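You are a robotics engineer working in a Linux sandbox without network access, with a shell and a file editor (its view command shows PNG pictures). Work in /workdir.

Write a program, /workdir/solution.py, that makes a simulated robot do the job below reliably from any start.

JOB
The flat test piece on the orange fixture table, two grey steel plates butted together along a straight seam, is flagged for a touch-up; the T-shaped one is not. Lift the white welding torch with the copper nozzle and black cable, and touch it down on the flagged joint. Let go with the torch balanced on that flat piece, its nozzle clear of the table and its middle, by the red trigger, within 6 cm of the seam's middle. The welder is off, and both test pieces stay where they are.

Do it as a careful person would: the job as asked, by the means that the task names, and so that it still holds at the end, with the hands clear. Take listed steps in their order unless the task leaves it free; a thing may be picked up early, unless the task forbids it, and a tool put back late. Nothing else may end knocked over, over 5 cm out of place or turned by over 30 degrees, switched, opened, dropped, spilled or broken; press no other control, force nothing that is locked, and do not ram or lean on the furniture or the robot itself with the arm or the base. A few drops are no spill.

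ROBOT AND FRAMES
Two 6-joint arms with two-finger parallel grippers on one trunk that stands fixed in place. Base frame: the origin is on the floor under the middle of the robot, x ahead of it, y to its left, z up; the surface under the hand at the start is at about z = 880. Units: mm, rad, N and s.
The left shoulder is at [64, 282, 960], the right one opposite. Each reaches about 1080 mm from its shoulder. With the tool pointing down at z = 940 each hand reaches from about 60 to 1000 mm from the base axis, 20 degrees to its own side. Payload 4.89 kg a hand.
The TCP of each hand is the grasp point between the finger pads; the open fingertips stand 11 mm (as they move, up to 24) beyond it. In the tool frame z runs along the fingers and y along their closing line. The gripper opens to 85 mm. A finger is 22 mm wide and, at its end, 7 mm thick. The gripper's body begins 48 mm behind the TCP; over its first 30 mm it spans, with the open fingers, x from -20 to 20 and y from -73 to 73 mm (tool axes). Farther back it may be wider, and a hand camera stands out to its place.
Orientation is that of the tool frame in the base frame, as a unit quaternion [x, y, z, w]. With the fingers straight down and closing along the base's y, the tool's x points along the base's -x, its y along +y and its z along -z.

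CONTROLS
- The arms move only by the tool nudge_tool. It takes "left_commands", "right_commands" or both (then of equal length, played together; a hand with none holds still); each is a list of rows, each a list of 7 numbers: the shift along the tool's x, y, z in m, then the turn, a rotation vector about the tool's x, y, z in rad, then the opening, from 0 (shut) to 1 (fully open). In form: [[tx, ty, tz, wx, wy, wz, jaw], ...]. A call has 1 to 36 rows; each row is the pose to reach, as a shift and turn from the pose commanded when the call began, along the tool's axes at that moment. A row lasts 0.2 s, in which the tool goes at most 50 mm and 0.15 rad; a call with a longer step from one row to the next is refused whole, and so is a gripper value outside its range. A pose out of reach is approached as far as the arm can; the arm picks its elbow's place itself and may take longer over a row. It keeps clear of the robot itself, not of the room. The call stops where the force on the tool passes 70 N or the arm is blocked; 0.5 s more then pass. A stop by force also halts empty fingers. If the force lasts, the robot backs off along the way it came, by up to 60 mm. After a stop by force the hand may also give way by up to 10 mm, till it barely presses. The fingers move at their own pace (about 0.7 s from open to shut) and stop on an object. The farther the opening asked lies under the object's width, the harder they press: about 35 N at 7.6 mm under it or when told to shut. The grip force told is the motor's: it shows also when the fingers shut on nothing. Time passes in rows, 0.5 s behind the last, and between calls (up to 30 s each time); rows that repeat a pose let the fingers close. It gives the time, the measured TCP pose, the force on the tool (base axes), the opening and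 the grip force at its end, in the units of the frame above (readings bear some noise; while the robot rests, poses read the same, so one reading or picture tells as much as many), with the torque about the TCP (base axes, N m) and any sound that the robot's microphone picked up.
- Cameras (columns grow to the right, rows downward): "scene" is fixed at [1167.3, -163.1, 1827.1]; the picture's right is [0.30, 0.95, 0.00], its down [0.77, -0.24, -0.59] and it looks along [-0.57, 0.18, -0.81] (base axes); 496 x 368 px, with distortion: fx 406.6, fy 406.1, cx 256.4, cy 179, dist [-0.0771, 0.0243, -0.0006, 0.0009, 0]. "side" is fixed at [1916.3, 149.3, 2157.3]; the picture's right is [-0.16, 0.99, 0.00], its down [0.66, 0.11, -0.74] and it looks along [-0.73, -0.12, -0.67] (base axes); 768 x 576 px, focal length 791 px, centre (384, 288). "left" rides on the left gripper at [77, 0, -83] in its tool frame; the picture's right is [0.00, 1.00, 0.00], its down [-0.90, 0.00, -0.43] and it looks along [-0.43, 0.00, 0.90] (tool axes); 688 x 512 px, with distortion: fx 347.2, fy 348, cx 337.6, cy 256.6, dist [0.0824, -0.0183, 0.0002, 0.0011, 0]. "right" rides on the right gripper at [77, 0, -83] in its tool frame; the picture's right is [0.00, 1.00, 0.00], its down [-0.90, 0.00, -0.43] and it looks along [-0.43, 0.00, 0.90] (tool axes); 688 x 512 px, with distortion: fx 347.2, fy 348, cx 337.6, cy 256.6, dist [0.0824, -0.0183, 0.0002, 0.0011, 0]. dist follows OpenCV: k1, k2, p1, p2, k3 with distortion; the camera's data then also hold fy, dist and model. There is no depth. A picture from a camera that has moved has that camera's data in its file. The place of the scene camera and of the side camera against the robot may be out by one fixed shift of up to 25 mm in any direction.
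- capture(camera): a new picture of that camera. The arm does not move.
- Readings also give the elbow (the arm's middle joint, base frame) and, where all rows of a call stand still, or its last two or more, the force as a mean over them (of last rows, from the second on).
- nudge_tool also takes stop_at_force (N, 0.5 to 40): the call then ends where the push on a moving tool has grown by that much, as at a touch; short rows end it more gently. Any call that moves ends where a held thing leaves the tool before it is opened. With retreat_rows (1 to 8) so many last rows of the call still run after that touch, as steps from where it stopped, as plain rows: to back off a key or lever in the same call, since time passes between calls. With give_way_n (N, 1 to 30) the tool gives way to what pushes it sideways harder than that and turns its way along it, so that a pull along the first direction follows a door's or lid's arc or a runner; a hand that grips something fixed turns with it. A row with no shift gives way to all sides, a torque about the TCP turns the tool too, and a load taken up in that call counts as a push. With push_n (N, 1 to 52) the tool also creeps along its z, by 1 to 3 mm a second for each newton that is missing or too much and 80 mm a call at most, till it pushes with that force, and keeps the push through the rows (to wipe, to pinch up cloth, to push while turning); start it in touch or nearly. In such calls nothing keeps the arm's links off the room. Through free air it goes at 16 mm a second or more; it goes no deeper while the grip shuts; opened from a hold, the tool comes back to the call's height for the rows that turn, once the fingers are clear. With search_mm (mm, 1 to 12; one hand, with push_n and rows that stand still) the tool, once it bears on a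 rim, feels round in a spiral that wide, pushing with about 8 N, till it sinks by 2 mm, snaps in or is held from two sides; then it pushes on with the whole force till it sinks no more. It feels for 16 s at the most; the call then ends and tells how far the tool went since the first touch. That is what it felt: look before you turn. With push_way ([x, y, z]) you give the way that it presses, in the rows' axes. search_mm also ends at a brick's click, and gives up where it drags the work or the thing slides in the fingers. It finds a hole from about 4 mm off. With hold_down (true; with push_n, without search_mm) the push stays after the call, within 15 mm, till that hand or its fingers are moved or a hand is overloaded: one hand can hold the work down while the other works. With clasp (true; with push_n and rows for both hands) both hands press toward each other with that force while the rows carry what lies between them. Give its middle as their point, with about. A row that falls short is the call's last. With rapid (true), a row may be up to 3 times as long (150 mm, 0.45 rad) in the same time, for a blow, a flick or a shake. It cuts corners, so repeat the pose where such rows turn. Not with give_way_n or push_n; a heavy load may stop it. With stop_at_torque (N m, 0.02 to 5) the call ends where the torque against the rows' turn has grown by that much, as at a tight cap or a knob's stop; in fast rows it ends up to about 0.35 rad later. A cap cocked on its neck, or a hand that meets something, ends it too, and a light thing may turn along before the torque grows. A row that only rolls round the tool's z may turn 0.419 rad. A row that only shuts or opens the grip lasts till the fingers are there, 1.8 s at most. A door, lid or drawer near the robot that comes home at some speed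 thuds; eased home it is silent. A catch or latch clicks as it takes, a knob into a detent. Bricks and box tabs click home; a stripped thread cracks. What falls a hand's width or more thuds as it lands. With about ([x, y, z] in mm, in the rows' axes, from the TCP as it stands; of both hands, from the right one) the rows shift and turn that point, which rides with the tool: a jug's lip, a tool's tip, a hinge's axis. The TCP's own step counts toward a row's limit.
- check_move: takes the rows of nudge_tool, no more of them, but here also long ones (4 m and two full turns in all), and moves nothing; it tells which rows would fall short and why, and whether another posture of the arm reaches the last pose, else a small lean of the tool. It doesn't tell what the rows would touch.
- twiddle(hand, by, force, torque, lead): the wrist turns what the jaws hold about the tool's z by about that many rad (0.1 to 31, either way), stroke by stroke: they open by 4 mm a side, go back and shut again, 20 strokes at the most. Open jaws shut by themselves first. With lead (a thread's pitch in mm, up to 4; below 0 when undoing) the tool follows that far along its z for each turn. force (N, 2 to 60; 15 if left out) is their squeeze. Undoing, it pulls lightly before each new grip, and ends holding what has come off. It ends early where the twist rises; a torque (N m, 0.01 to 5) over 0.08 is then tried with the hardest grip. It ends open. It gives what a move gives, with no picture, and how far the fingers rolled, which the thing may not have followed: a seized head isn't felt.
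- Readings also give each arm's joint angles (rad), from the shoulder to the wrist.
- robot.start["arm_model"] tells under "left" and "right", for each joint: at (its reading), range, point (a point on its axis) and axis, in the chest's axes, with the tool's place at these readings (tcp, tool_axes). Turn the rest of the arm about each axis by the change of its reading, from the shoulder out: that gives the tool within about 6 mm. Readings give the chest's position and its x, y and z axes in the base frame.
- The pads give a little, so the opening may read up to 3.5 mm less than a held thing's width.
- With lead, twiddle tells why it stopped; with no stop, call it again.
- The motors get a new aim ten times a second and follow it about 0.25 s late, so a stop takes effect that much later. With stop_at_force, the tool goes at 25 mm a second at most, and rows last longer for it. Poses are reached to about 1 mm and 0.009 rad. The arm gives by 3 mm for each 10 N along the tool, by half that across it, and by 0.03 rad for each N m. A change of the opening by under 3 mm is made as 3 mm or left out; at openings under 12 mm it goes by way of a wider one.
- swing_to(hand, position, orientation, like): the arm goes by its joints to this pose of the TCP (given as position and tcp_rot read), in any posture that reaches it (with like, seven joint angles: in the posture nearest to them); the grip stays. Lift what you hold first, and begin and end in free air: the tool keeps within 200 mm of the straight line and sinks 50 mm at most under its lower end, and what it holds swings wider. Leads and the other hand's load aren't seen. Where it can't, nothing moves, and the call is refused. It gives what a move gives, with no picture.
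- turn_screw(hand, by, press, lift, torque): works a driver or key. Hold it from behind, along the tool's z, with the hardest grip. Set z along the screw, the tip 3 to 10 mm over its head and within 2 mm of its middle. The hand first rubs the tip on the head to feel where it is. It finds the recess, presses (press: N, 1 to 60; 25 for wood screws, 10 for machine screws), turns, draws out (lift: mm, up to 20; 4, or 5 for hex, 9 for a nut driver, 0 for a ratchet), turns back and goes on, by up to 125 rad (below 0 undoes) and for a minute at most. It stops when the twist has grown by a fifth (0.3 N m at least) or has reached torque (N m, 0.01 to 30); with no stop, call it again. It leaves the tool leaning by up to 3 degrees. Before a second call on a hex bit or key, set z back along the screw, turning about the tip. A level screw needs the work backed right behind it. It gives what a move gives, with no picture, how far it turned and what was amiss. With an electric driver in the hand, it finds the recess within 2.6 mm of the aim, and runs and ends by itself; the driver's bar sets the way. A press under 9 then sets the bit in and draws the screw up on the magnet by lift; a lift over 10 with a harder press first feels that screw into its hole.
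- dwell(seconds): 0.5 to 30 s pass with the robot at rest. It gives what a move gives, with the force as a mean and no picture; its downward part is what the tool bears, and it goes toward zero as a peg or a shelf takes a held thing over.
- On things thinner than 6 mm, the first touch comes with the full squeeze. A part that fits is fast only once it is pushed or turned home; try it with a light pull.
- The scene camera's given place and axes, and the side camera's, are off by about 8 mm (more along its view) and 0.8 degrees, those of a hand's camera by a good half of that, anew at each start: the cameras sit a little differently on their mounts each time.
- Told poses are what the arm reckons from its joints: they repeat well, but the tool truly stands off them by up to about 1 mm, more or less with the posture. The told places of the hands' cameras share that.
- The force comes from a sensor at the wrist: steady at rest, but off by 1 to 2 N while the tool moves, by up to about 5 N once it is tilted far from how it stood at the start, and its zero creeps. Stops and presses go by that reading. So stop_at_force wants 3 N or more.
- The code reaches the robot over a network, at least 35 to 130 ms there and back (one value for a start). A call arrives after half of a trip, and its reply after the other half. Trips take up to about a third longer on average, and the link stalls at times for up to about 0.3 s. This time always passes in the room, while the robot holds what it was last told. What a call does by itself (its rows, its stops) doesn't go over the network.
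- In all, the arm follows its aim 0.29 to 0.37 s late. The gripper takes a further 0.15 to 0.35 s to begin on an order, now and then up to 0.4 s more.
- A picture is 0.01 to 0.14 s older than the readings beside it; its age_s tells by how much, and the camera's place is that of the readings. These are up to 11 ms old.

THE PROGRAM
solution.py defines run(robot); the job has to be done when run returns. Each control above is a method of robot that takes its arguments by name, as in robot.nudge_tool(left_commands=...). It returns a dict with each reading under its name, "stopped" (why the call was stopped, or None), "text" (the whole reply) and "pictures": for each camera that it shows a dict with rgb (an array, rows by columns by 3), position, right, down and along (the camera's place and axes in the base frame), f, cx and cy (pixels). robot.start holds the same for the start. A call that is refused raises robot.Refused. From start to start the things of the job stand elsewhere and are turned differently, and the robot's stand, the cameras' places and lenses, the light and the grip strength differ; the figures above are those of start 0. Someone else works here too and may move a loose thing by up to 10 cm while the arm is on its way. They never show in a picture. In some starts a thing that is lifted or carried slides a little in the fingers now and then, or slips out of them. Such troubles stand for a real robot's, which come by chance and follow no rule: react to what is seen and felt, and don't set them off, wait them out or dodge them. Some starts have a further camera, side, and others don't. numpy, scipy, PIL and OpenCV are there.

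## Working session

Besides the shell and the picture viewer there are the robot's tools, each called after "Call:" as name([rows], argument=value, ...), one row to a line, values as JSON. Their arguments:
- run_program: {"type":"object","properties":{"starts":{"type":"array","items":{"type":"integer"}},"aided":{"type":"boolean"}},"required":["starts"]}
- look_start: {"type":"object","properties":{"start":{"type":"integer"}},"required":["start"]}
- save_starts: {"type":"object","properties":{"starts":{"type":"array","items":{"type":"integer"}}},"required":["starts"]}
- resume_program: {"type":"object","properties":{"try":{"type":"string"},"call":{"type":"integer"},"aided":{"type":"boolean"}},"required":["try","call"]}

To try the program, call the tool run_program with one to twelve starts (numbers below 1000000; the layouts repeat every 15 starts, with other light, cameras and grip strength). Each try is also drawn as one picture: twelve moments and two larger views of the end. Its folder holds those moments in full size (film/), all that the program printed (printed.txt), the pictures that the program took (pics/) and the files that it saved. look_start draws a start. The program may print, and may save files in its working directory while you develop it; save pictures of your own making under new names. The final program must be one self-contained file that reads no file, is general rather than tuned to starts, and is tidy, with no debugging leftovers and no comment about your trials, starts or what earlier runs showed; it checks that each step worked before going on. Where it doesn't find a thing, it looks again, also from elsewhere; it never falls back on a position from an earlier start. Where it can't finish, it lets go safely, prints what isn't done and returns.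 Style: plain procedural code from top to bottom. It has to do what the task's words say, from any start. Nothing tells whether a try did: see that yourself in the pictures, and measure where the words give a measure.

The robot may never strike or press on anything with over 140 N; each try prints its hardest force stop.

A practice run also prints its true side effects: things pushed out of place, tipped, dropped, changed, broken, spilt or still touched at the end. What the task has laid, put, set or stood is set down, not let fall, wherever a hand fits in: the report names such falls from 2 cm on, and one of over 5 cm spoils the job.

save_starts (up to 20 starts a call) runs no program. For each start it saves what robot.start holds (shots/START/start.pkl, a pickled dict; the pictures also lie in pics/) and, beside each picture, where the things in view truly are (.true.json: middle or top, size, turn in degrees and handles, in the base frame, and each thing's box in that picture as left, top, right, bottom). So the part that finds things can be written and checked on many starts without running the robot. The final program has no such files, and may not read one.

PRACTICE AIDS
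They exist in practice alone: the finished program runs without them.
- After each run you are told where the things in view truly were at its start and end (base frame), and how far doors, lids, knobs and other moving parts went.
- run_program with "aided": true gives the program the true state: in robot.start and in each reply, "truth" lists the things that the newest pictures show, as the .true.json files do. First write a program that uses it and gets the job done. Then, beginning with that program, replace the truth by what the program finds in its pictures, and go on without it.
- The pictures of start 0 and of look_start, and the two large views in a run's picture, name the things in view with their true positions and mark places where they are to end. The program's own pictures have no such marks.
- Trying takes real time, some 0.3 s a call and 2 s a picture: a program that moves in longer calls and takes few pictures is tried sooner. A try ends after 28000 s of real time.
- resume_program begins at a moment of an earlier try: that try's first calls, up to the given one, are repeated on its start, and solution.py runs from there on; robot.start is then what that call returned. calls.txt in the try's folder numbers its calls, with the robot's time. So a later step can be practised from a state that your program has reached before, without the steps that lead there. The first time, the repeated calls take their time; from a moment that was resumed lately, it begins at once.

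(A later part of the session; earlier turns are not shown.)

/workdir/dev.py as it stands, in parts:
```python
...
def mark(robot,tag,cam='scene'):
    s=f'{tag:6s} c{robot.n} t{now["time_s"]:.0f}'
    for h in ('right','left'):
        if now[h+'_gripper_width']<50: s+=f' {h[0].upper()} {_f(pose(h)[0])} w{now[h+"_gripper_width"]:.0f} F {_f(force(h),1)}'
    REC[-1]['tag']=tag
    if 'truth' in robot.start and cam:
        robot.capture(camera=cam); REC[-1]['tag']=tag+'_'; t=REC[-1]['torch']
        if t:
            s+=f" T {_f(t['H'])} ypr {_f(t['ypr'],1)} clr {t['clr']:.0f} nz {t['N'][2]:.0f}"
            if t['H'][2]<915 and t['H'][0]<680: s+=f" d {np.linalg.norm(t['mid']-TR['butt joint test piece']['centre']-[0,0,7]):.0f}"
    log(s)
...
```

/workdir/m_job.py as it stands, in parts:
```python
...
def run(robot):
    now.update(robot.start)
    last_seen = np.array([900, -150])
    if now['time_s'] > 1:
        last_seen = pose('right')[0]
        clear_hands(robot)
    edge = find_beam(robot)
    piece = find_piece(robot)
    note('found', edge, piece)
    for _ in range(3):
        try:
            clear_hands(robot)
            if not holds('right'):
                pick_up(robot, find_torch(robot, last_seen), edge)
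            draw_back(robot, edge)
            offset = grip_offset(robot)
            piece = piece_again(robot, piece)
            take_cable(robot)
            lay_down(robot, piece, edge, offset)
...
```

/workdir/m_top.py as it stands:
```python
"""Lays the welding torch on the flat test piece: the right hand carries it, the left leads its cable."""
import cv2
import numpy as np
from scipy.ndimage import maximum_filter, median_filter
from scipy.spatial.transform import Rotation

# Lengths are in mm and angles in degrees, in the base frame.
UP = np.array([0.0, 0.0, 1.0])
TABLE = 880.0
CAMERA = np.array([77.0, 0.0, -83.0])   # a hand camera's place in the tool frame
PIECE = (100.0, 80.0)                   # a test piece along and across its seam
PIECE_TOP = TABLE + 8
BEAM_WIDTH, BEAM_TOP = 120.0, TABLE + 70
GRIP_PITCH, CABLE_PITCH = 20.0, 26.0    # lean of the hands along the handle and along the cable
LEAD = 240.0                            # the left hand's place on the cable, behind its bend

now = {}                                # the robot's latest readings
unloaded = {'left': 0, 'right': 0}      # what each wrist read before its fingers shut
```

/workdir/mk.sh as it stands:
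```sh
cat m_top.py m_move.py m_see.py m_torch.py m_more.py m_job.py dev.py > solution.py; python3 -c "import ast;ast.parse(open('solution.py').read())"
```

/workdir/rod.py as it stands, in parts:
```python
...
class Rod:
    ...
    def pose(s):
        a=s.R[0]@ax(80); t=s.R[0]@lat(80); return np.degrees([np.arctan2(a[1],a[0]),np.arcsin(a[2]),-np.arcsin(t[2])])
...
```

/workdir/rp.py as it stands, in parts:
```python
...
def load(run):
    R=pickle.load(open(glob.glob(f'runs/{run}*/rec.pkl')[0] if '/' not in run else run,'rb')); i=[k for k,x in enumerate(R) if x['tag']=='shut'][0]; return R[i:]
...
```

View /workdir/start0/pics/000_side.png

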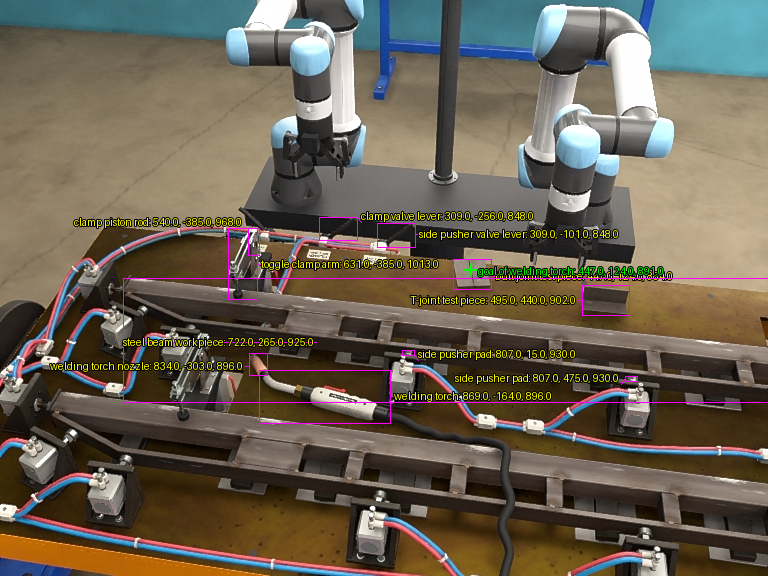

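```bash
cd /workdir; python3 - <<'E'
s=open('dev.py').read()
s=s.replace("""            if t['H'][2]<915 and""","""            if now['right_gripper_width']<50: d=t['Q'].T@(pose('right')[0]-t['H']); s+=f" s{d[0]:.0f} sag{d[2]:.0f} g{now['right_finger_force']:.0f}"
            if t['H'][2]<915 and""")
open('dev.py','w').write(s)
s=open('m_job.py').read()
s=s.replace("    for _ in range(3):\n        try:","    for _ in range(2):\n        try:")
open('m_job.py','w').write(s)
E
sh mk.sh; cat runs/024_start21/log.txt; cat rod.py; cat s3.py
```

```text
ease 924,463,1089 1,-8,-1
ease 922,445,1084 -0,-4,2
ease 922,425,1091 -1,-4,1
ease 921,406,1094 0,-3,1
found 664 593,234,888
torch 499,204,901,49,7,2 0.64
close 504,200,893,47,1,7 0.63
shut   c34 t158 R 504,203,905 w36 F -0.5,2.7,6.4 T 502,199,909 ypr 47.2,7.8,6.9 clr -8 nz 883 d 184
stage  c37 t165 R 413,118,991 w36 F 11.0,2.0,-11.9 T 411,117,990 ypr 28.3,7.1,10.3 clr 79 nz 969
hand 412,119,986,30,5,-5 0.48 0.62
again 595,235,888 0.07
cable 978,195,1016 1.00,-0.25,-0.38 0.96
grip   c48 t182 R 413,118,991 w36 F 10.5,1.5,-11.7 L 978,195,1018 w14 F -0.9,-0.6,-0.9
over   c50 t192 R 518,396,1036 w36 F -0.5,1.2,-11.1 L 814,782,1091 w22 F 14.3,-13.6,-5.6 T 518,397,1022 ypr 87.1,20.4,9.2 clr 53 nz 949
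hand 519,403,1015,88,22,13 0.43 -7
down   c54 t198 R 597,300,921 w36 F -1.6,0.6,-9.4 L 908,644,983 w26 F 6.4,-1.7,1.0 T 599,301,910 ypr 88.2,4.2,6.4 clr 8 nz 898 d 32
press  c58 t202 R 597,300,915 w36 F -2.0,1.3,4.7 L 907,644,984 w26 F 5.4,-2.2,1.9 T 599,301,905 ypr 87.7,0.0,5.8 clr 21 nz 909 d 33
ease 907,644,984 6,-2,3
ease 910,634,998 4,-1,2
Lup    c63 t211 R 599,300,915 w36 F -0.3,2.1,4.5 T 600,301,905 ypr 86.5,0.1,4.6 clr 19 nz 908 d 33
free   c68 t223 T 597,300,906 ypr 87.7,1.3,-2.9 clr 8 nz 899 d 33
rest 598,301,895,88,-1,-8 0.70 590,234,888
   -24,-17,4 598,226,880 9,11,9
fault None
import os; os.environ['OPENBLAS_NUM_THREADS']='1'
import numpy as np, copy
from scipy.spatial.transform import Rotation as Rot
from scipy.linalg import cho_factor, cho_solve
from scipy.interpolate import PchipInterpolator
def ax(y): return np.array([np.cos(np.radians(y)),np.sin(np.radians(y)),0])
def lat(y): return np.array([np.sin(np.radians(y)),-np.cos(np.radians(y)),0])
UP=np.array([0,0,1.]); B0=np.array([ax(80),lat(80),UP])
def rv(v): return Rot.from_rotvec(v).as_matrix()
def tor(yaw,pitch=0,roll=0): # pitch>0 nose down, roll>0 trigger up
    return rv(UP*np.radians(yaw-80))@rv(lat(80)*np.radians(pitch))@rv(ax(80)*np.radians(roll))
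def skew(v):
    S=np.zeros(v.shape+(3,)); S[...,0,1]=-v[...,2];S[...,0,2]=v[...,1];S[...,1,0]=v[...,2];S[...,1,2]=-v[...,0];S[...,2,0]=-v[...,1];S[...,2,1]=v[...,0]; return S
def logm(R):
    a=np.stack([R[...,2,1]-R[...,1,2],R[...,0,2]-R[...,2,0],R[...,1,0]-R[...,0,1]],-1)/2
    s=np.linalg.norm(a,axis=-1); c=(np.trace(R,axis1=-2,axis2=-1)-1)/2
    return a*(np.arctan2(s,c)/np.maximum(s,1e-12))[...,None]
def expm(w):
    t=np.linalg.norm(w,axis=-1)[:,None,None]+1e-12; K=skew(w)
    return np.eye(3)+np.sin(t)/t*K+(1-np.cos(t))/t**2*K@K
PAR=dict(EI=2.36e5,w=.00205,mu=.5,m=10.8,sc=-43.,zb=332.,mut=.7,xe=1329.,EIfar=.51,EImid=.42,gam=2.4,tc=-1.8,ke=2e3,ya=0.,xa=1.,kz=0.,kx=0.,hw=3.5,ts=250.,tt=340.,ls=300.,lt=1000.)
class Rod:
    def __init__(s,pc=(500,180),**kw):
        s.P=P={**PAR,**kw}; zb=P['zb']; xe=P['xe']
        pts=np.array([(928,2,896),(934,55,896),(945,105,899),(964,142,907),(984,180,923),(1001,213,946),(1028,234,961),(1080,236,961),(1132,238,961),(1200,235,950),(1270,235,927),(xe+3,235,893),(xe+35,235,840),(xe+50,230,700),(xe+70,215,zb+150),(xe+130,190,zb+30),(xe+230,160,zb),(xe+330,130,zb+60),(xe+400,110,zb+250),(xe+430,100,zb+450)],float)
        pts[13:,1]+=P['ya']*np.linspace(0,1,len(pts)-13); pts[13:,0]=xe+50+(pts[13:,0]-xe-50)*P['xa']; pts[3:9,2]+=P['kz']*np.array([.3,.6,1,1,.6,0]); pts[3:7,0]+=P['kx']*np.array([.5,1,1,.5])
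        L=np.r_[0,np.cumsum(np.linalg.norm(np.diff(pts,axis=0),axis=1))]
        u=np.r_[np.arange(0,480,30.),np.arange(480,1100,45.)]; u=np.r_[u,np.linspace(u[-1],L[-1],11)[1:]]
        X=PchipInterpolator(L,pts)(u); s.u=u; s.p=np.array([913,-85,896.])
        s.d=np.diff(np.vstack([s.p,X]),axis=0); s.n=len(s.d); s.R=np.tile(np.eye(3),(s.n,1,1)); s.end=X[-1].copy()
        l=np.linalg.norm(s.d,axis=1); l[0]=0; s.k=P['EI']/((l[1:]+l[:-1])/2)*np.interp(u[:-1],[120,330,600],[1,P['EImid'],P['EIfar']]); s.W=P['w']*l; s.W[0]=P['m']
        s.c=s.d/2; s.c[0]=np.array([P['sc'],P['tc'],0])@B0
        s.Wafter=s.W[::-1].cumsum()[::-1]-s.W
        s.boxes=np.array([[400,-900,800,xe,1400,880],[662,-700,900,782,1200,950],[1012,-700,900,1132,1200,950],[825,433,880,837,517,975],[837,453,880,880,497,962],[1175,433,880,1187,517,975],[1187,453,880,1230,497,962],[pc[0]-44,pc[1]-44,870,pc[0]+44,pc[1]+44,888],[490,390,880,500,490,925],[-500,-2000,-100,3000,2000,0],[890,820,880,1030,870,1040]],float)
        T=[(a,b,0,16.5) for a in np.arange(-78,50,9.) for b in (-P['hw'],P['hw'])]+[(-100,0,0,14),(-172,0,0,8),(-207,-25,0,11),(-252,-57,0,10),(-65,-27,0,6),(80,0,0,11)]
        T=np.array(T); s.tv=T[:,:3]@B0; s.tr=T[:,3]
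        s.slip=[np.eye(3),np.eye(3)]; s.Mg=[np.zeros(3)]*2; s.KR=np.array([6e3,1.5e4,2.5e4]); s.TR=np.array([P['ts'],P['tt'],1500.]); s.KL=np.array([6e3,1e4,1e4]); s.TL=np.array([P['ls'],P['lt'],1500.])
        s.right=None; s.left=None; t=s.d/np.linalg.norm(s.d,axis=1)[:,None]; t=t[1:]+t[:-1]; s.t=t/np.linalg.norm(t,axis=1)[:,None]; s.g=P['gam']-1
        K=np.zeros((s.n,s.n)); i=np.arange(s.n-1); np.add.at(K,(i,i),s.k); np.add.at(K,(i+1,i+1),s.k); K[i,i+1]=-s.k; K[i+1,i]=-s.k
        s.K=np.zeros((3+3*s.n,)*2); s.K[3:,3:]=np.kron(K,np.eye(3))
    def fk(s,p,R):
        D=np.einsum('ijk,ik->ij',R,s.d); return D,p+np.cumsum(D,0)-D
    def nodes(s):
        D,b=s.fk(s.p,s.R); return b+D
    def cands(s,p,R):
        D,b=s.fk(p,R); i=np.arange(1,s.n); I=[np.zeros(len(s.tv),int),i]; V=[s.tv,s.d[1:]]; r=[s.tr,np.full(s.n-1,9.)]
        I=np.concatenate(I);V=np.concatenate(V);r=np.concatenate(r)
        X=b[I]+np.einsum('ijk,ik->ij',R[I],V)
        q=np.clip(X[:,None],s.boxes[None,:,:3],s.boxes[None,:,3:]); dist=np.linalg.norm(X[:,None]-q,axis=2)-r[:,None]
        a,c=np.nonzero(dist<8); I,V,r,Bx=I[a],V[a],r[a],c
        lo=s.boxes[None,:,:3];hi=s.boxes[None,:,3:]; t=np.full((s.n-1,len(s.boxes),1),.5); Dd=D[1:,None]; bb=b[1:,None]; l2=(Dd**2).sum(2,keepdims=True)
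        ts=np.linspace(0,1,21)[:,None,None,None]; X=bb+ts*Dd; dd=np.linalg.norm(X-np.clip(X,lo,hi),axis=3); t=ts[dd.argmin(0),0,0]
        for _ in range(3):
            X=bb+t*Dd; q=np.clip(X,lo,hi); act=(X!=q); den=(Dd**2*act).sum(2,keepdims=True)
            t=np.clip(t-np.clip(((X-q)*Dd).sum(2,keepdims=True)/np.maximum(den,1e-6),-.05,.05),0,1)
        X=bb+t*Dd; dist=np.linalg.norm(X-np.clip(X,lo,hi),axis=2)-9
        a,c=np.nonzero((dist<8)&(t[...,0]>.02)&(t[...,0]<.98))
        return np.r_[I,a+1],np.vstack([V,s.d[a+1]*t[a,c]]),np.r_[r,np.full(len(a),9.)],np.r_[Bx,c]
    def gap(s,X,r,Bx):
        lo,hi=s.boxes[Bx,:3],s.boxes[Bx,3:]; v=X-np.clip(X,lo,hi); d=np.linalg.norm(v,axis=1); n=v/np.maximum(d,1e-9)[:,None]
        ins=d<1e-9; n[ins]=UP; d[ins]=(X-hi)[ins,2]
        return d-r,n
    def solve(s,it=60,tol=0.03):
        p0,R0=s.p.copy(),s.R.copy(); D0,b0=s.fk(p0,R0); KC=4.; EPS=.15; mu0=s.P['mu']
        p,R=p0,R0; Nmem=getattr(s,'Nmem',{})
        for k in range(it):
            I,V,r,Bx=s.cands(p,R); M=len(I); mu=np.where(I==0,s.P['mut'],mu0)
            tI=[s.n-1];tV=[s.d[-1]];tP=[s.end];tK=[2.]; rot=[(s.n-1,np.eye(3),s.P['ke'])]; hub=[]
            if s.right: tI+=[0];tV+=[np.zeros(3)];tP+=[s.right[0]];tK+=[6.]; hub+=[(0,s.right[1]@s.slip[0],B0,s.KR,s.TR,0)]
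            if s.left: m=s.left[2]; tI+=[m];tV+=[s.d[m]/2];tP+=[s.left[0]];tK+=[6.]; hub+=[(m,s.left[1]@s.slip[1],s.BL,s.KL,s.TL,1)] if s.left[1] is not None else []
            AI=np.r_[I,tI]; AV=np.vstack([V,tV]); tP=np.array(tP); tK=np.array(tK)
            Xold=b0[I]+np.einsum('ijk,ik->ij',R0[I],V)
            def pts(p,R):
                D,b=s.fk(p,R); own=np.einsum('ijk,ik->ij',R[AI],AV); return D,b,own,b[AI]+own
            D,b,own,X=pts(p,R); g,n=s.gap(X[:M],r,Bx); N=KC*np.maximum(-g,0)
            key=list(zip(I,Bx,(V==s.d[I]).all(1)*1+np.where(I==0,np.round(V[:,0]*7+V[:,1]*3),0)))
            Nl=np.array([0.7*Nmem.get(q,0)+0.3*min(x,30) for q,x in zip(key,N)]); Nmem=dict(zip(key,Nl)); fN=mu*Nl
            def energy(p,R):
                D,b,own,X=pts(p,R); g,_=s.gap(X[:M],r,Bx); u=X[:M]-Xold; u=u-n*(u*n).sum(1)[:,None]
                q=logm(R[:-1].transpose(0,2,1)@R[1:]); e=(s.k*((q*q).sum(1)+s.g*(q*s.t).sum(1)**2)).sum()/2+(s.W*(b[:,2]+np.einsum('ik,ik->i',R[:,2],s.c))).sum()
                e+=KC/2*(np.minimum(g,0)**2).sum()+(fN*np.sqrt((u*u).sum(1)+EPS**2)).sum()+(tK*((X[M:]-tP)**2).sum(1)).sum()/2
                for i,Q,B,kk,tt,_ in hub:
                    a=np.abs(B@logm(Q.T@R[i])); c=np.minimum(a,tt/kk); e+=(kk*c*(a-c/2)).sum()
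                return e+sum(kk/2*(logm(R[i]@Q.T)**2).sum() for i,Q,kk in rot)
            u=X[:M]-Xold; u=u-n*(u*n).sum(1)[:,None]; un=np.sqrt((u*u).sum(1)+EPS**2)
            G=np.vstack([-N[:,None]*n+(fN/un)[:,None]*u,tK[:,None]*(X[M:]-tP)])
            nn=n[:,:,None]*n[:,None]; Hs=np.concatenate([(KC*(g<0.05))[:,None,None]*nn+(fN/un)[:,None,None]*(np.eye(3)-nn-.85*u[:,:,None]*u[:,None]/(un**2)[:,None,None]),tK[:,None,None]*np.eye(3)])
            J=np.zeros((len(AI),s.n+1,3,3)); J[:,0]=np.eye(3); J[:,1:]=(np.arange(s.n)[None]<AI[:,None])[:,:,None,None]*-skew(D)[None]; J[np.arange(len(AI)),AI+1]=-skew(own)
            J=J.transpose(0,2,1,3).reshape(len(AI),3,-1); Jf=J.reshape(-1,J.shape[2])
            grad=Jf.T@G.ravel(); H=s.K+Jf.T@(Hs@J).reshape(Jf.shape)
            q=logm(R[:-1].transpose(0,2,1)@R[1:]); kq=s.k[:,None]*(q+s.g*s.t*(q*s.t).sum(1)[:,None]); kq=kq+np.cross(q,kq)/2+np.cross(q,np.cross(q,kq))/12; rb=np.einsum('ijk,ik->ij',R[:-1],kq)
            tw=np.einsum('ijk,ik->ij',R[:-1],s.t); TT=(s.g*s.k)[:,None,None]*tw[:,:,None]*tw[:,None]; H4=np.zeros((s.n+1,s.n+1,3,3)); ii=np.arange(1,s.n); H4[ii,ii]+=TT; H4[ii+1,ii+1]+=TT; H4[ii,ii+1]-=TT; H4[ii+1,ii]-=TT; H+=H4.transpose(0,2,1,3).reshape(H.shape)
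            gr=grad[3:].reshape(-1,3); gr[1:]+=rb; gr[:-1]-=rb
            gr+=np.cross(s.Wafter[:,None]*D+s.W[:,None]*np.einsum('ijk,ik->ij',R,s.c),UP); grad[2]+=s.W.sum()
            Ga=np.zeros((s.n,3)); np.add.at(Ga,AI,G); Ga=Ga[::-1].cumsum(0)[::-1]-Ga+s.Wafter[:,None]*UP
            dg=np.repeat(np.maximum(-(Ga*D).sum(1),0),3)+15; dg[:3]+=300
            for i,Q,kk in rot: gr[i]+=kk*logm(R[i]@Q.T); dg[3*i:3*i+3]+=kk
            for i,Q,B,kk,tt,_ in hub:
                a=B@logm(Q.T@R[i]); A=R[i]@B.T; gr[i]+=A@np.clip(kk*a,-tt,tt); H[3+3*i:6+3*i,3+3*i:6+3*i]+=A*np.where(np.abs(kk*a)<tt,kk,.3*tt/(np.abs(a)+1e-9))@A.T
            H[np.diag_indices_from(H)]+=np.r_[[.02]*3,dg]
            st=-cho_solve(cho_factor(H,check_finite=False),grad,check_finite=False); w=st[3:].reshape(-1,3)
            mv=np.abs(st[:3]+np.cumsum(np.cross(w,D),0)).max(); a=min(1,7/max(mv,1e-9)); e0=energy(p,R)
            for _ in range(8):
                p1,R1=p+a*st[:3],expm(a*w)@R
                if energy(p1,R1)<=e0+1e-3: break
                a/=2
            p,R=p1,R1
            if mv<tol and np.abs(Nl-N).max(initial=0)<.3: break
        for i,Q,B,kk,tt,j in hub:
            a=B@logm(Q.T@R[i]); s.slip[j]=s.slip[j]@rv(B.T@(a-np.clip(a,-tt/kk,tt/kk))); s.Mg[j]=R[i]@B.T@np.clip(kk*a,-tt,tt)/1e3
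        s.p,s.R,s.Nmem=p,R,Nmem; s.its=k; s.con=(I,Bx,N)
    def pose(s):
        a=s.R[0]@ax(80); t=s.R[0]@lat(80); return np.degrees([np.arctan2(a[1],a[0]),np.arcsin(a[2]),-np.arcsin(t[2])])
    def wr(s,h='right'):
        if h=='right': F=6*(s.p-s.right[0]); M=s.Mg[0]; y=s.pose()[0]; B=np.array([ax(y),lat(y),UP]); return B@F,B@M
        m=s.left[2]; X=s.nodes(); return 6*((X[m]+X[m-1])/2-s.left[0]),(s.Mg[1] if s.left[1] is not None else np.zeros(3))
    def grab(s,u,rot=True):
        m=int(np.searchsorted(s.u,u)); X=s.nodes(); s.left=((X[m]+X[m-1])/2,s.R[m].copy() if rot else None,m); s.slip[1]=np.eye(3)
        a=s.R[m]@s.d[m]; a/=np.linalg.norm(a); b=np.cross(a,UP); b/=np.linalg.norm(b); s.BL=np.array([a,b,np.cross(b,a)])@s.R[m]
    def move(s,right=None,left=None,step=18):
        ra,la=s.right,s.left; n=1
        for a,b in ((ra,right),(la,left)):
            if b: n=max(n,np.linalg.norm(np.array(b[0])-a[0])/step,np.linalg.norm(logm(b[1]@a[1].T))*300/step if a[1] is not None else 0)
        n=int(np.ceil(n))
        for u in np.arange(1,n+1)/n:
            mix=lambda a,b:(a[0]+(np.array(b[0])-a[0])*u,rv(logm(b[1]@a[1].T)*u)@a[1] if a[1] is not None else None)
            if right: s.right=mix(ra,right)
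            if left: s.left=(*mix(la,left),la[2])
            s.solve(it=25 if u<1 else 60,tol=.15 if u<1 else .03)
    def settle(s,n=4):
        for _ in range(n): s.solve(it=50)
    def clear(s):
        X=s.p+s.tv@s.R[0].T; return (X[-5:-2,2]-s.tr[-5:-2]-880).min()
    def say(s,tag=''):
        f=lambda v,n=0: ','.join(f'{x:.{n}f}' for x in v); X=s.nodes(); k=np.searchsorted(s.u,270)
        o=f'{tag:8s} H {f(s.p)} ypr {f(s.pose())} kink {f(X[k])} top {X[:30,2].max():.0f} clr {s.clear():.0f}'
        if s.right: F,M=s.wr(); o+=f' F {f(F,1)} M {f(M,2)}'
        if s.left: F,M=s.wr('left'); o+=f' | L {f(F,1)} M {f(M,2)}'
        return o
if __name__=='__main__':
    import time; t=time.time()
    r=Rod((590,284)); r.settle(); print(r.say('start'),time.time()-t)
    r.right=(r.p.copy(),r.R[0].copy())
    for p,y,pi,ro,obs in [((914,-85,946),80,1,1,'0.2,1.3,-12.5 M .20,.01,-.35'),((893,-86,1020),73,2,3,'.5,.6,-13.4 M .29,-.21,-.12'),((840,-61,1024),55,2,4,'.7,.2,-13.2 M .24,-.28,.11'),((741,1,1025),40,2,6,'2.9,1.3,-13.2 M .18,-.30,-.08'),((604,89,1020),28,3,8,'11.2,5.6,-13.8 M .17,-.21,-.73'),((454,170,1001),27,4,10,'8.1,3.9,-12.2 M .25,.14,-.42'),((455,170,955),27,7.7,10,'7.8,3.3,-11.9 M .18,.06,-.38 kink 785,264,1023')]:
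        r.move((p,tor(y,pi,ro))); print(r.say(),'<>',obs,r.its)
    print(time.time()-t)
from rod import *
import sys,pickle,json
from srch import PCS,fmt
OFF={i:(0,0) for i in (0,7,10,13)}; OFF.update({1:(-50,0),2:(0,-50),5:(0,-50),6:(0,-50),14:(0,-50),3:(0,-100),8:(0,-100),11:(0,-100),4:(-50,-100),9:(-50,-50),12:(50,-50)})
ENS=[json.load(open('par.json')),{'EI': 212000.0, 'w': 0.00205, 'mu': 0.63, 'm': 10.8, 'sc': -36.3, 'zb': 261.0, 'xe': 1320.0, 'EIfar': 0.547, 'EImid': 0.369, 'gam': 2.83, 'tc': -6.58, 'ke': 4600.0, 'ya': -8.02, 'xa': 0.93, 'kz': -4.88, 'kx': 7.6, 'mut': 0.5, 'hw': 3.29}]
def stage(L,P):
    pc=PCS[L]; r=Rod(pc,**P); r.settle(); r.KR=np.full(3,1e5); r.TR=np.full(3,1e4); r.right=(r.p.copy(),r.R[0].copy()); r.off=np.r_[OFF[L],0.]
    for p,y,pi,ro in [((918,-85,938),82,6,-2),((903,-85,1002),82,3,-3),((835,-65,1033),55,2,3),((740,-35,1033),40,2,5),((600,0,1023),31,2,7),((412-r.off[0],30,978),28.5,3,9)]: r.move((p,tor(y,pi,ro)),step=25)
    r.pc=np.r_[pc,888.]; return r
def margins(r):
    out=[]
    for d in ([-14,0],[0,-10],[10,0]):
        q=copy.deepcopy(r); q.c[0]=q.c[0]+np.r_[d,0]@B0; q.settle(3); out.append(min(q.clear(),low(q)*2.5))
    return np.array(out)
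def low(r): return ((r.p+r.tv@r.R[0].T)[:,2]-r.tr-880)[:-5].min()
X1=np.array([1.,0,0]); Y1=np.array([0,1.,0])
def lay(r,q,v=False):
    r=copy.deepcopy(r); pc=r.pc; tt=max(q['tt'],pc[0]-593); Y=np.degrees(np.arccos((641-pc[0]+tt+8)/355))+q['dY']; H0=r.p.copy(); Y0=29; l=q['l']
    X=r.nodes(); j=np.interp(H0[0]+330+l,X[6:25,0],r.u[6:25]); r.grab(j); G0,Q,m=r.left; l+=G0[0]-(H0[0]+330+l)
    a=Q@r.d[m]; ly0=np.degrees(np.arctan2(a[1],a[0]))
    def hand(y,p,t): return rv(UP*np.radians(y))@rv(-Y1*np.radians(p))@rv(X1*np.radians(t))@rv(-UP*np.radians(ly0))@Q
    H=pc-q['sc']*ax(Y)-tt*lat(Y); K=H+340*ax(Y)+58*lat(Y); o=np.array([q['ox'],q['oy'],0]); H[2]=q['zo']-70
    err=G0-(H0+340*ax(Y0)+58*lat(Y0))-l*ax(ly0)
    for u in (1/3,2/3,1):
        Hu=H0+(H+o-H0)*u; Hu[2]=H0[2]+(H[2]-H0[2])*min(1,2.5*u); Yu=Y0+(Y-Y0)*u
        Gu=Hu+340*ax(Yu)+58*lat(Yu)+l*(1-.03*u)*ax(ly0+(q['phi']-ly0)*u)+err*(1-u); Gu[2]=G0[2]+(q['zo']-G0[2])*min(1,2.5*u)
        r.move((Hu,tor(Yu,3+5*u,10)),(Gu,hand(ly0+(q['phi']+q['lo']-ly0)*u,0,0)),step=28)
    v and print(r.say('over'))
    pen=max(0,np.linalg.norm((Gu+r.off)[:2]-[64,282])-940)+max(0,np.linalg.norm((Hu+r.off)[:2]-[64,-282])-850+.24*(Hu[2]-900))
    pk=max(np.abs(r.wr()[1][2]),np.linalg.norm(r.wr('left')[0])/20,abs(r.wr('left')[1][2])/1.2)
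    G=K+l*q['k']*ax(q['phi2']); G[2]=q['gz']+25; H[2]=935; L=hand(q['phi2']+q['ly'],q['lp'],q['tw'])
    pen+=max(0,np.linalg.norm((G+r.off)[:2]-[64,282])-960)
    r.move((H.copy(),tor(Y,7,10+q['ro'])),(G.copy(),L),step=25); H[2]=904.5; G[2]-=25
    r.move((H.copy(),tor(Y,0,10+q['ro'])),(G,L),step=15); v and print(r.say('down'),'G',G.round()); pk=max(pk,np.abs(r.wr()[1][2]),np.linalg.norm(r.wr('left')[0])/20)
    r.left=None; r.settle(3); F,M=r.wr(); v and print(r.say('Lrel')); pk=max(pk,abs(M[2]))
    r.right=None; r.settle(5)
    mid=r.p+r.R[0]@(np.array([-85.5,-29.6,0])@B0); I,Bx,N=r.con; X=r.nodes(); i=np.argmax(X[:,0]>1329)
    return dict(clr=r.clear(),mg=margins(r) if r.clear()>1 else np.full(3,r.clear()-4),low=low(r),dist=np.linalg.norm(mid-pc),ypr=r.pose(),F=F,M=M,kink=X[9],top=X[X[:30,2].argmax()],beam=N[(I>0)&(Bx==1)].sum(),moved=np.linalg.norm(r.p-H),pk=pk*100,pen=pen,G=G,ye=np.interp(1329,X[i-1:i+1,0],X[i-1:i+1,1]))
RG=dict(dY=(-6,22),sc=(-85,-50),tt=(-28,0),l=(110,260),ox=(-160,30),oy=(-60,200),phi=(-20,45),lo=(-20,35),zo=(1040,1120),phi2=(-25,45),k=(.8,1.06),gz=(965,1060),ly=(-25,30),lp=(-25,25),tw=(-50,50),ro=(-10,5))
def score(o): return min(o['clr'],o['low']*2.5)*.3+o['mg'].min()*.4+o['mg'].mean()*.3-max(0,o['dist']-45)*.5-o['moved']*.15-max(0,o['pk']-110)*.1-max(0,o['ypr'][1])*.3-o['pen']*.1
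ST={}
def ev(a):
    L,e,q=a
    if (L,e) not in ST: ST[L,e]=stage(L,ENS[e])
    try: return lay(ST[L,e],q)
    except Exception as e: return None
if __name__=='__main__':
    from multiprocessing import Pool
    rng=np.random.default_rng(1)
    with Pool(2) as p:
        for L in map(int,sys.argv[1].split(',')):
            K=list(RG); lo,hi=np.array([RG[k] for k in K]).T; al=[]; X=rng.random((80,len(K)))
            for g in range(int(sys.argv[2])):
                Q=[dict(zip(K,lo+(hi-lo)*x)) for x in X]; O=p.map(ev,[(L,e,q) for q in Q for e in (0,1)]); al+=[((score(a)+score(b))/2,x,q,a,b) for x,q,a,b in zip(X,Q,O[::2],O[1::2]) if a and b]
                al.sort(key=lambda a:-a[0]); X=np.clip([np.mean([al[rng.integers(10)][1] for _ in range(2)],0)+rng.normal(0,.14,len(K)) for _ in range(30)],0,1)
            print(L,PCS[L],'first',np.sort([a[0] for a in al])[::-1][[0,10,30,100]].round(1)); pickle.dump(al,open(f'/tmp/s3_{L}.pkl','wb'))
            for a in al[:2]: print(f'  {a[0]:.1f}',fmt({k:v*(100 if k=='k' else 1) for k,v in a[2].items()}),'\n   ->',fmt(a[3]),'\n   ->',fmt(a[4]),flush=True)
            X=np.array([a[1] for a in al[:20]]); print('  top20',' '.join(f'{k}={m*(100 if k=="k" else 1):.0f}±{s*(100 if k=="k" else 1):.0f}' for k,m,s in zip(K,lo+(hi-lo)*X.mean(0),(hi-lo)*X.std(0))),flush=True)
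```

Call:
run_program(starts=[30])

```text
start 30: the program ran to its end; ended at 147 s after 70 calls; force stops 0; side effects: none; picture: runs/026_start30/film.png
truly, at the start (base frame, mm): welding torch middle [869.0, -164.0, 896.0], turned -50.0 degrees; butt joint test piece middle [447.0, 124.0, 884.0], turned 12.0 degrees; clamp piston rod middle [540.0, -385.0, 968.0], slid to -0.1 (shut -4.0, open 50.0); toggle clamp arm middle [631.0, -385.0, 1013.0], turned to -0.1 degrees (shut -3.0, open 78.0); steel beam workpiece middle [722.0, 265.0, 925.0], turned -90.0 degrees; clamp valve lever middle [309.0, -256.0, 848.0], turned to 50.0 degrees (shut -50.0, open 50.0); side pusher valve lever middle [309.0, -101.0, 848.0], turned to 50.0 degrees (shut -50.0, open 50.0); end pusher valve lever middle [309.0, -449.0, 848.0], turned to -50.0 degrees (shut -50.0, open 50.0); T-joint test piece middle [495.0, 440.0, 902.0], turned -90.0 degrees; welding torch nozzle middle [834.0, -303.0, 896.0], turned -50.0 degrees; side pusher pad middle [807.0, -465.0, 930.0], slid to 1.0 (shut -22.0, open 3.0); side pusher pad middle [807.0, 15.0, 930.0], slid to 1.0 (shut -22.0, open 3.0); clamp piston rod middle [890.0, -385.0, 968.0], slid to -0.1 (shut -4.0, open 50.0)
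truly, at the end (base frame, mm): welding torch middle [430.0, 127.0, 903.0], turned -72.0 degrees; butt joint test piece middle [447.0, 124.0, 884.0], turned 12.0 degrees; toggle clamp arm middle [631.0, -385.0, 1013.0], turned to -0.1 degrees (shut -3.0, open 78.0); clamp piston rod middle [540.0, -385.0, 968.0], slid to -0.1 (shut -4.0, open 50.0); toggle clamp arm middle [631.0, 845.0, 1013.0], turned to -0.1 degrees (shut -3.0, open 78.0); clamp piston rod middle [540.0, 845.0, 968.0], slid to -0.1 (shut -4.0, open 50.0); side pusher pad middle [807.0, -465.0, 930.0], slid to 1.0 (shut -22.0, open 3.0); side pusher pad middle [807.0, 475.0, 930.0], slid to 1.0 (shut -22.0, open 3.0); T-joint test piece middle [495.0, 440.0, 902.0], turned -90.0 degrees; clamp piston rod middle [890.0, -385.0, 968.0], slid to -0.1 (shut -4.0, open 50.0); side pusher pad middle [765.0, -598.0, 930.0], slid to 0.9 (shut -22.0, open 3.0); toggle clamp arm middle [981.0, -385.0, 1013.0], turned to -0.1 degrees (shut -3.0, open 78.0); end pusher pad middle [687.0, -665.0, 929.0], slid to 0.8 (shut -22.0, open 3.0)
truly, parts that move: clamp piston rod slides from -4 (shut) to 50 (open) mm: -0.1 at the start, -0.1 to -0.1 on the way, -0.1 at the end; toggle clamp arm turns from -3 (shut) to 78 (open) degrees: -0.1 at the start, -0.1 to -0.1 on the way, -0.1 at the end; clamp valve lever turns from -50 (shut) to 50 (open) degrees: 50 at the start, 50 to 50 on the way, 50 at the end; side pusher valve lever turns from -50 (shut) to 50 (open) degrees: 50 at the start, 50 to 50 on the way, 50 at the end; end pusher valve lever turns from -50 (shut) to 50 (open) degrees: -50 at the start, -50 to -50 on the way, -50 at the end; side pusher pad slides from -22 (shut) to 3 (open) mm: 1 at the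 start, 0.9 to 1 on the way, 0.9 at the end; toggle clamp arm turns from -3 (shut) to 78 (open) degrees: -0.1 at the start, -0.1 to -0.1 on the way, -0.1 at the end; toggle clamp arm turns from -3 (shut) to 78 (open) degrees: -0.1 at the start, -0.1 to -0.1 on the way, -0.1 at the end
```

View /workdir/runs/026_start30/film.png

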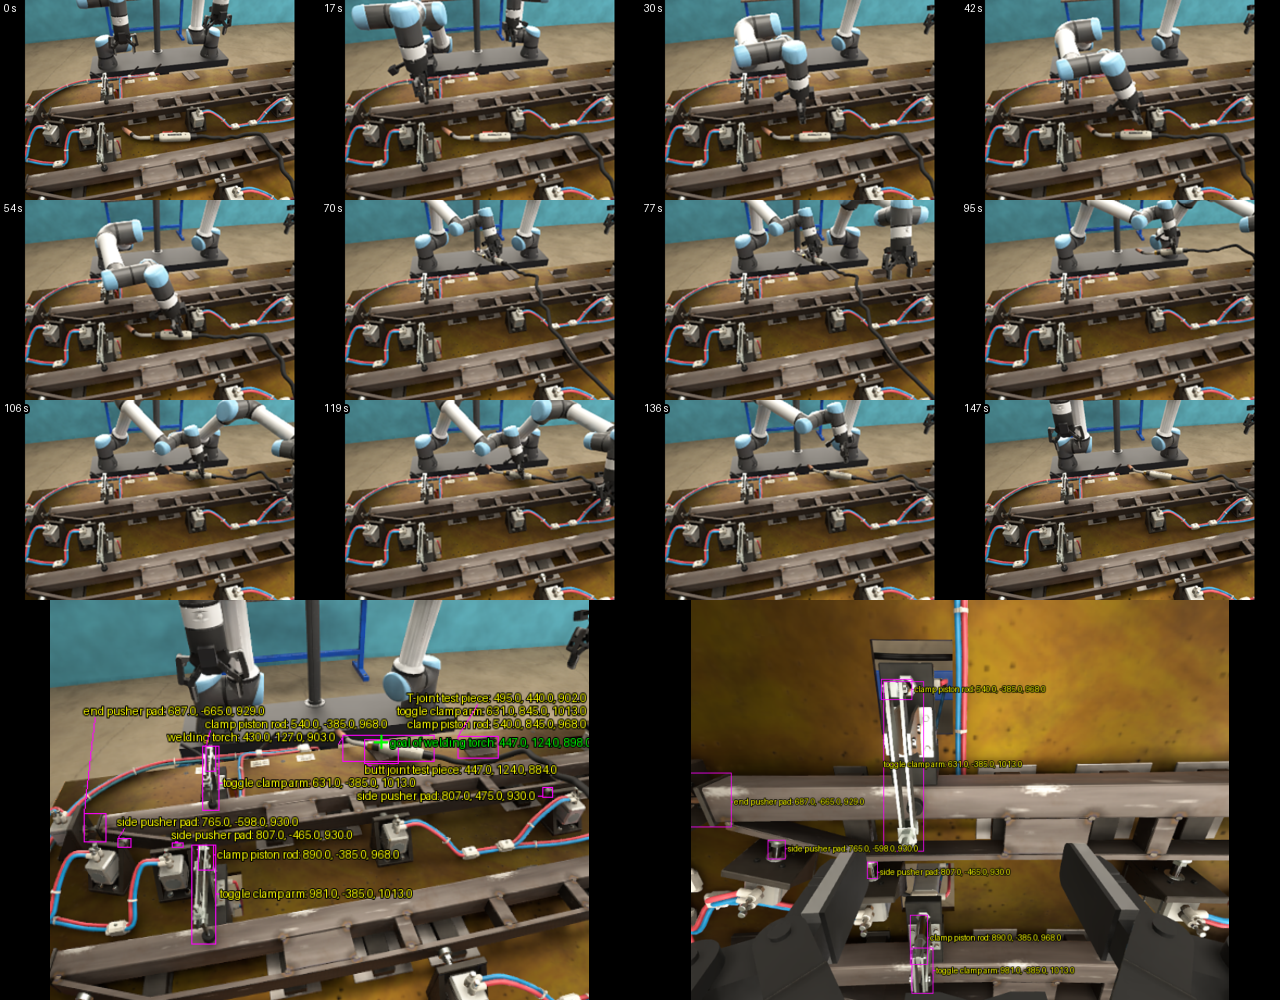

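```bash
cd /workdir; cat runs/026_start30/log.txt; ls runs/026_start30 runs/026_start30/film
```

```text
found 660 451,124,888
torch 911,-84,893,80,-1,-2 0.56
close 910,-84,896,81,2,-7 0.74
shut   c19 t38 R 911,-82,906 w37 F 3.1,0.2,2.2
STOP 20 stopped in row 7 (right hand): the held thing left the tool; the commanded pose is now the measured 
fault a move was stopped: stopped in row 7 (right hand): the held thing left the tool; the commanded pose is now the measured one
torch 904,-76,894,77,2,-2 0.52
close 905,-78,894,76,-0,10 0.73
shut   c31 t60 R 906,-78,906 w37 F 1.0,-2.3,6.6
stage  c33 t70 R 408,34,988 w36 F 7.2,0.8,-11.3
hand 407,38,981,29,13,-5 0.50 -1.31
again 451,116,888 -0.03
cable 973,101,1007 1.00,-0.26,-0.29 1.07
grip   c43 t88 R 408,34,989 w36 F 8.4,1.0,-11.4 L 973,101,1009 w18 F 0.0,1.5,-0.2
over   c44 t95 R 412,275,1032 w36 F 2.9,1.7,-10.5 L 836,605,1091 w20 F 9.6,-11.9,0.4
hand 409,277,1017,68,9,-0 0.43 -0.53
down   c47 t100 R 493,184,924 w36 F 1.7,4.8,-3.9 L 922,474,984 w16 F -5.0,-6.9,6.7
press  c54 t110 R 494,184,913 w36 F 1.2,3.8,5.6 L 922,473,985 w16 F -4.4,-7.3,7.6
ease 922,473,985 -4,-8,8
ease 922,453,1003 -2,-6,3
ease 923,434,1016 3,-5,2
ease 926,415,1025 6,-3,1
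Lup    c61 t124 R 495,184,913 w36 F 1.1,0.5,5.5
free   c65 t136
rest 500,186,897,58,-0,-7 0.65 None
fault the torch is not seen on the flat piece
runs/026_start30:
calls.txt
film
film.png
log.txt
pics
printed.txt
rec.pkl
solution.py

runs/026_start30/film:
00_0s.png
01_17s.png
02_30s.png
03_42s.png
04_54s.png
05_70s.png
06_77s.png
07_95s.png
08_106s.png
09_119s.png
10_136s.png
11_147s.png
```

```bash
cd /workdir; python3 - <<'E'
import pickle
R=pickle.load(open('runs/026_start30/rec.pkl','rb'))
for e in R[17:21]+R[30:32]:
    r=e['r']; print(e['n'],e['call'],r['time_s'],r['right_position'],r['right_contact_force'],r['right_moment'],r['right_gripper_width'],r['right_finger_force'],r['stopped'])
print(R[19]['r']['text'])
E
```

```text
18 nudge_tool 35.5 [910.7, -82.0, 904.7] [-0.3, -0.3, 0.5] [0.0, -0.09, -0.02] 67.9 0.1 None
19 nudge_tool 38.3 [910.7, -82.0, 905.6] [3.1, 0.2, 2.2] [-0.03, -0.13, -0.04] 36.9 39.1 None
20 nudge_tool 40.1 [903.9, -82.2, 998.5] [-0.5, -0.3, -0.1] [0.0, -0.09, -0.07] 0.0 22.9 stopped in row 7 (right hand): the held thing left the tool; the commanded pose is now the measured one
21 nudge_tool 41.7 [903.9, -82.2, 998.5] [-0.1, -0.2, -0.1] [-0.01, -0.05, -0.05] 0.0 31.7 None
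31 nudge_tool 60.0 [906.1, -77.5, 905.6] [1.0, -2.3, 6.6] [-0.03, -0.05, -0.02] 36.9 39.4 None
32 nudge_tool 62.6 [896.3, -75.2, 1010.1] [1.9, -0.4, -13.0] [-0.14, 0.29, -0.53] 36.9 38.5 None
time_s: 40.1
left_position: [600.5, 619.9, 1199.2]
left_tcp_rot: [-0.001, 1.0, -0.003, 0.001]
left_contact_force: [-0.5, -0.1, 0.4]
left_moment: [-0.01, -0.07, -0.02]
left_gripper_width: 85.2
left_finger_force: 0.0
left_joint angles: [-0.592, 0.175, 0.0, 1.236, 1.408, 1.566, -0.59]
left_elbow: [125.1, 455.1, 1379.0]
right_position: [903.9, -82.2, 998.5]
right_tcp_rot: [-0.658, 0.73, 0.099, 0.154]
right_contact_force: [-0.5, -0.3, -0.1]
right_moment: [0.0, -0.09, -0.07]
right_gripper_width: 0.0
right_finger_force: 22.9
right_joint angles: [0.143, 1.004, 0.0, 0.515, 1.672, 1.236, -1.297]
right_elbow: [413.9, -362.1, 1188.0]
right joints allow a turn about the tool's z of: [4.363, -1.745]
chest position: [0.3, -0.1, 959.9]
chest axes: [[1.0, 0.0, 0.0001], [0.0, 1.0, 0.0], [-0.0001, 0.0, 1.0]]
stopped in row 7 (right hand): the held thing left the tool; the commanded pose is now the measured one
```

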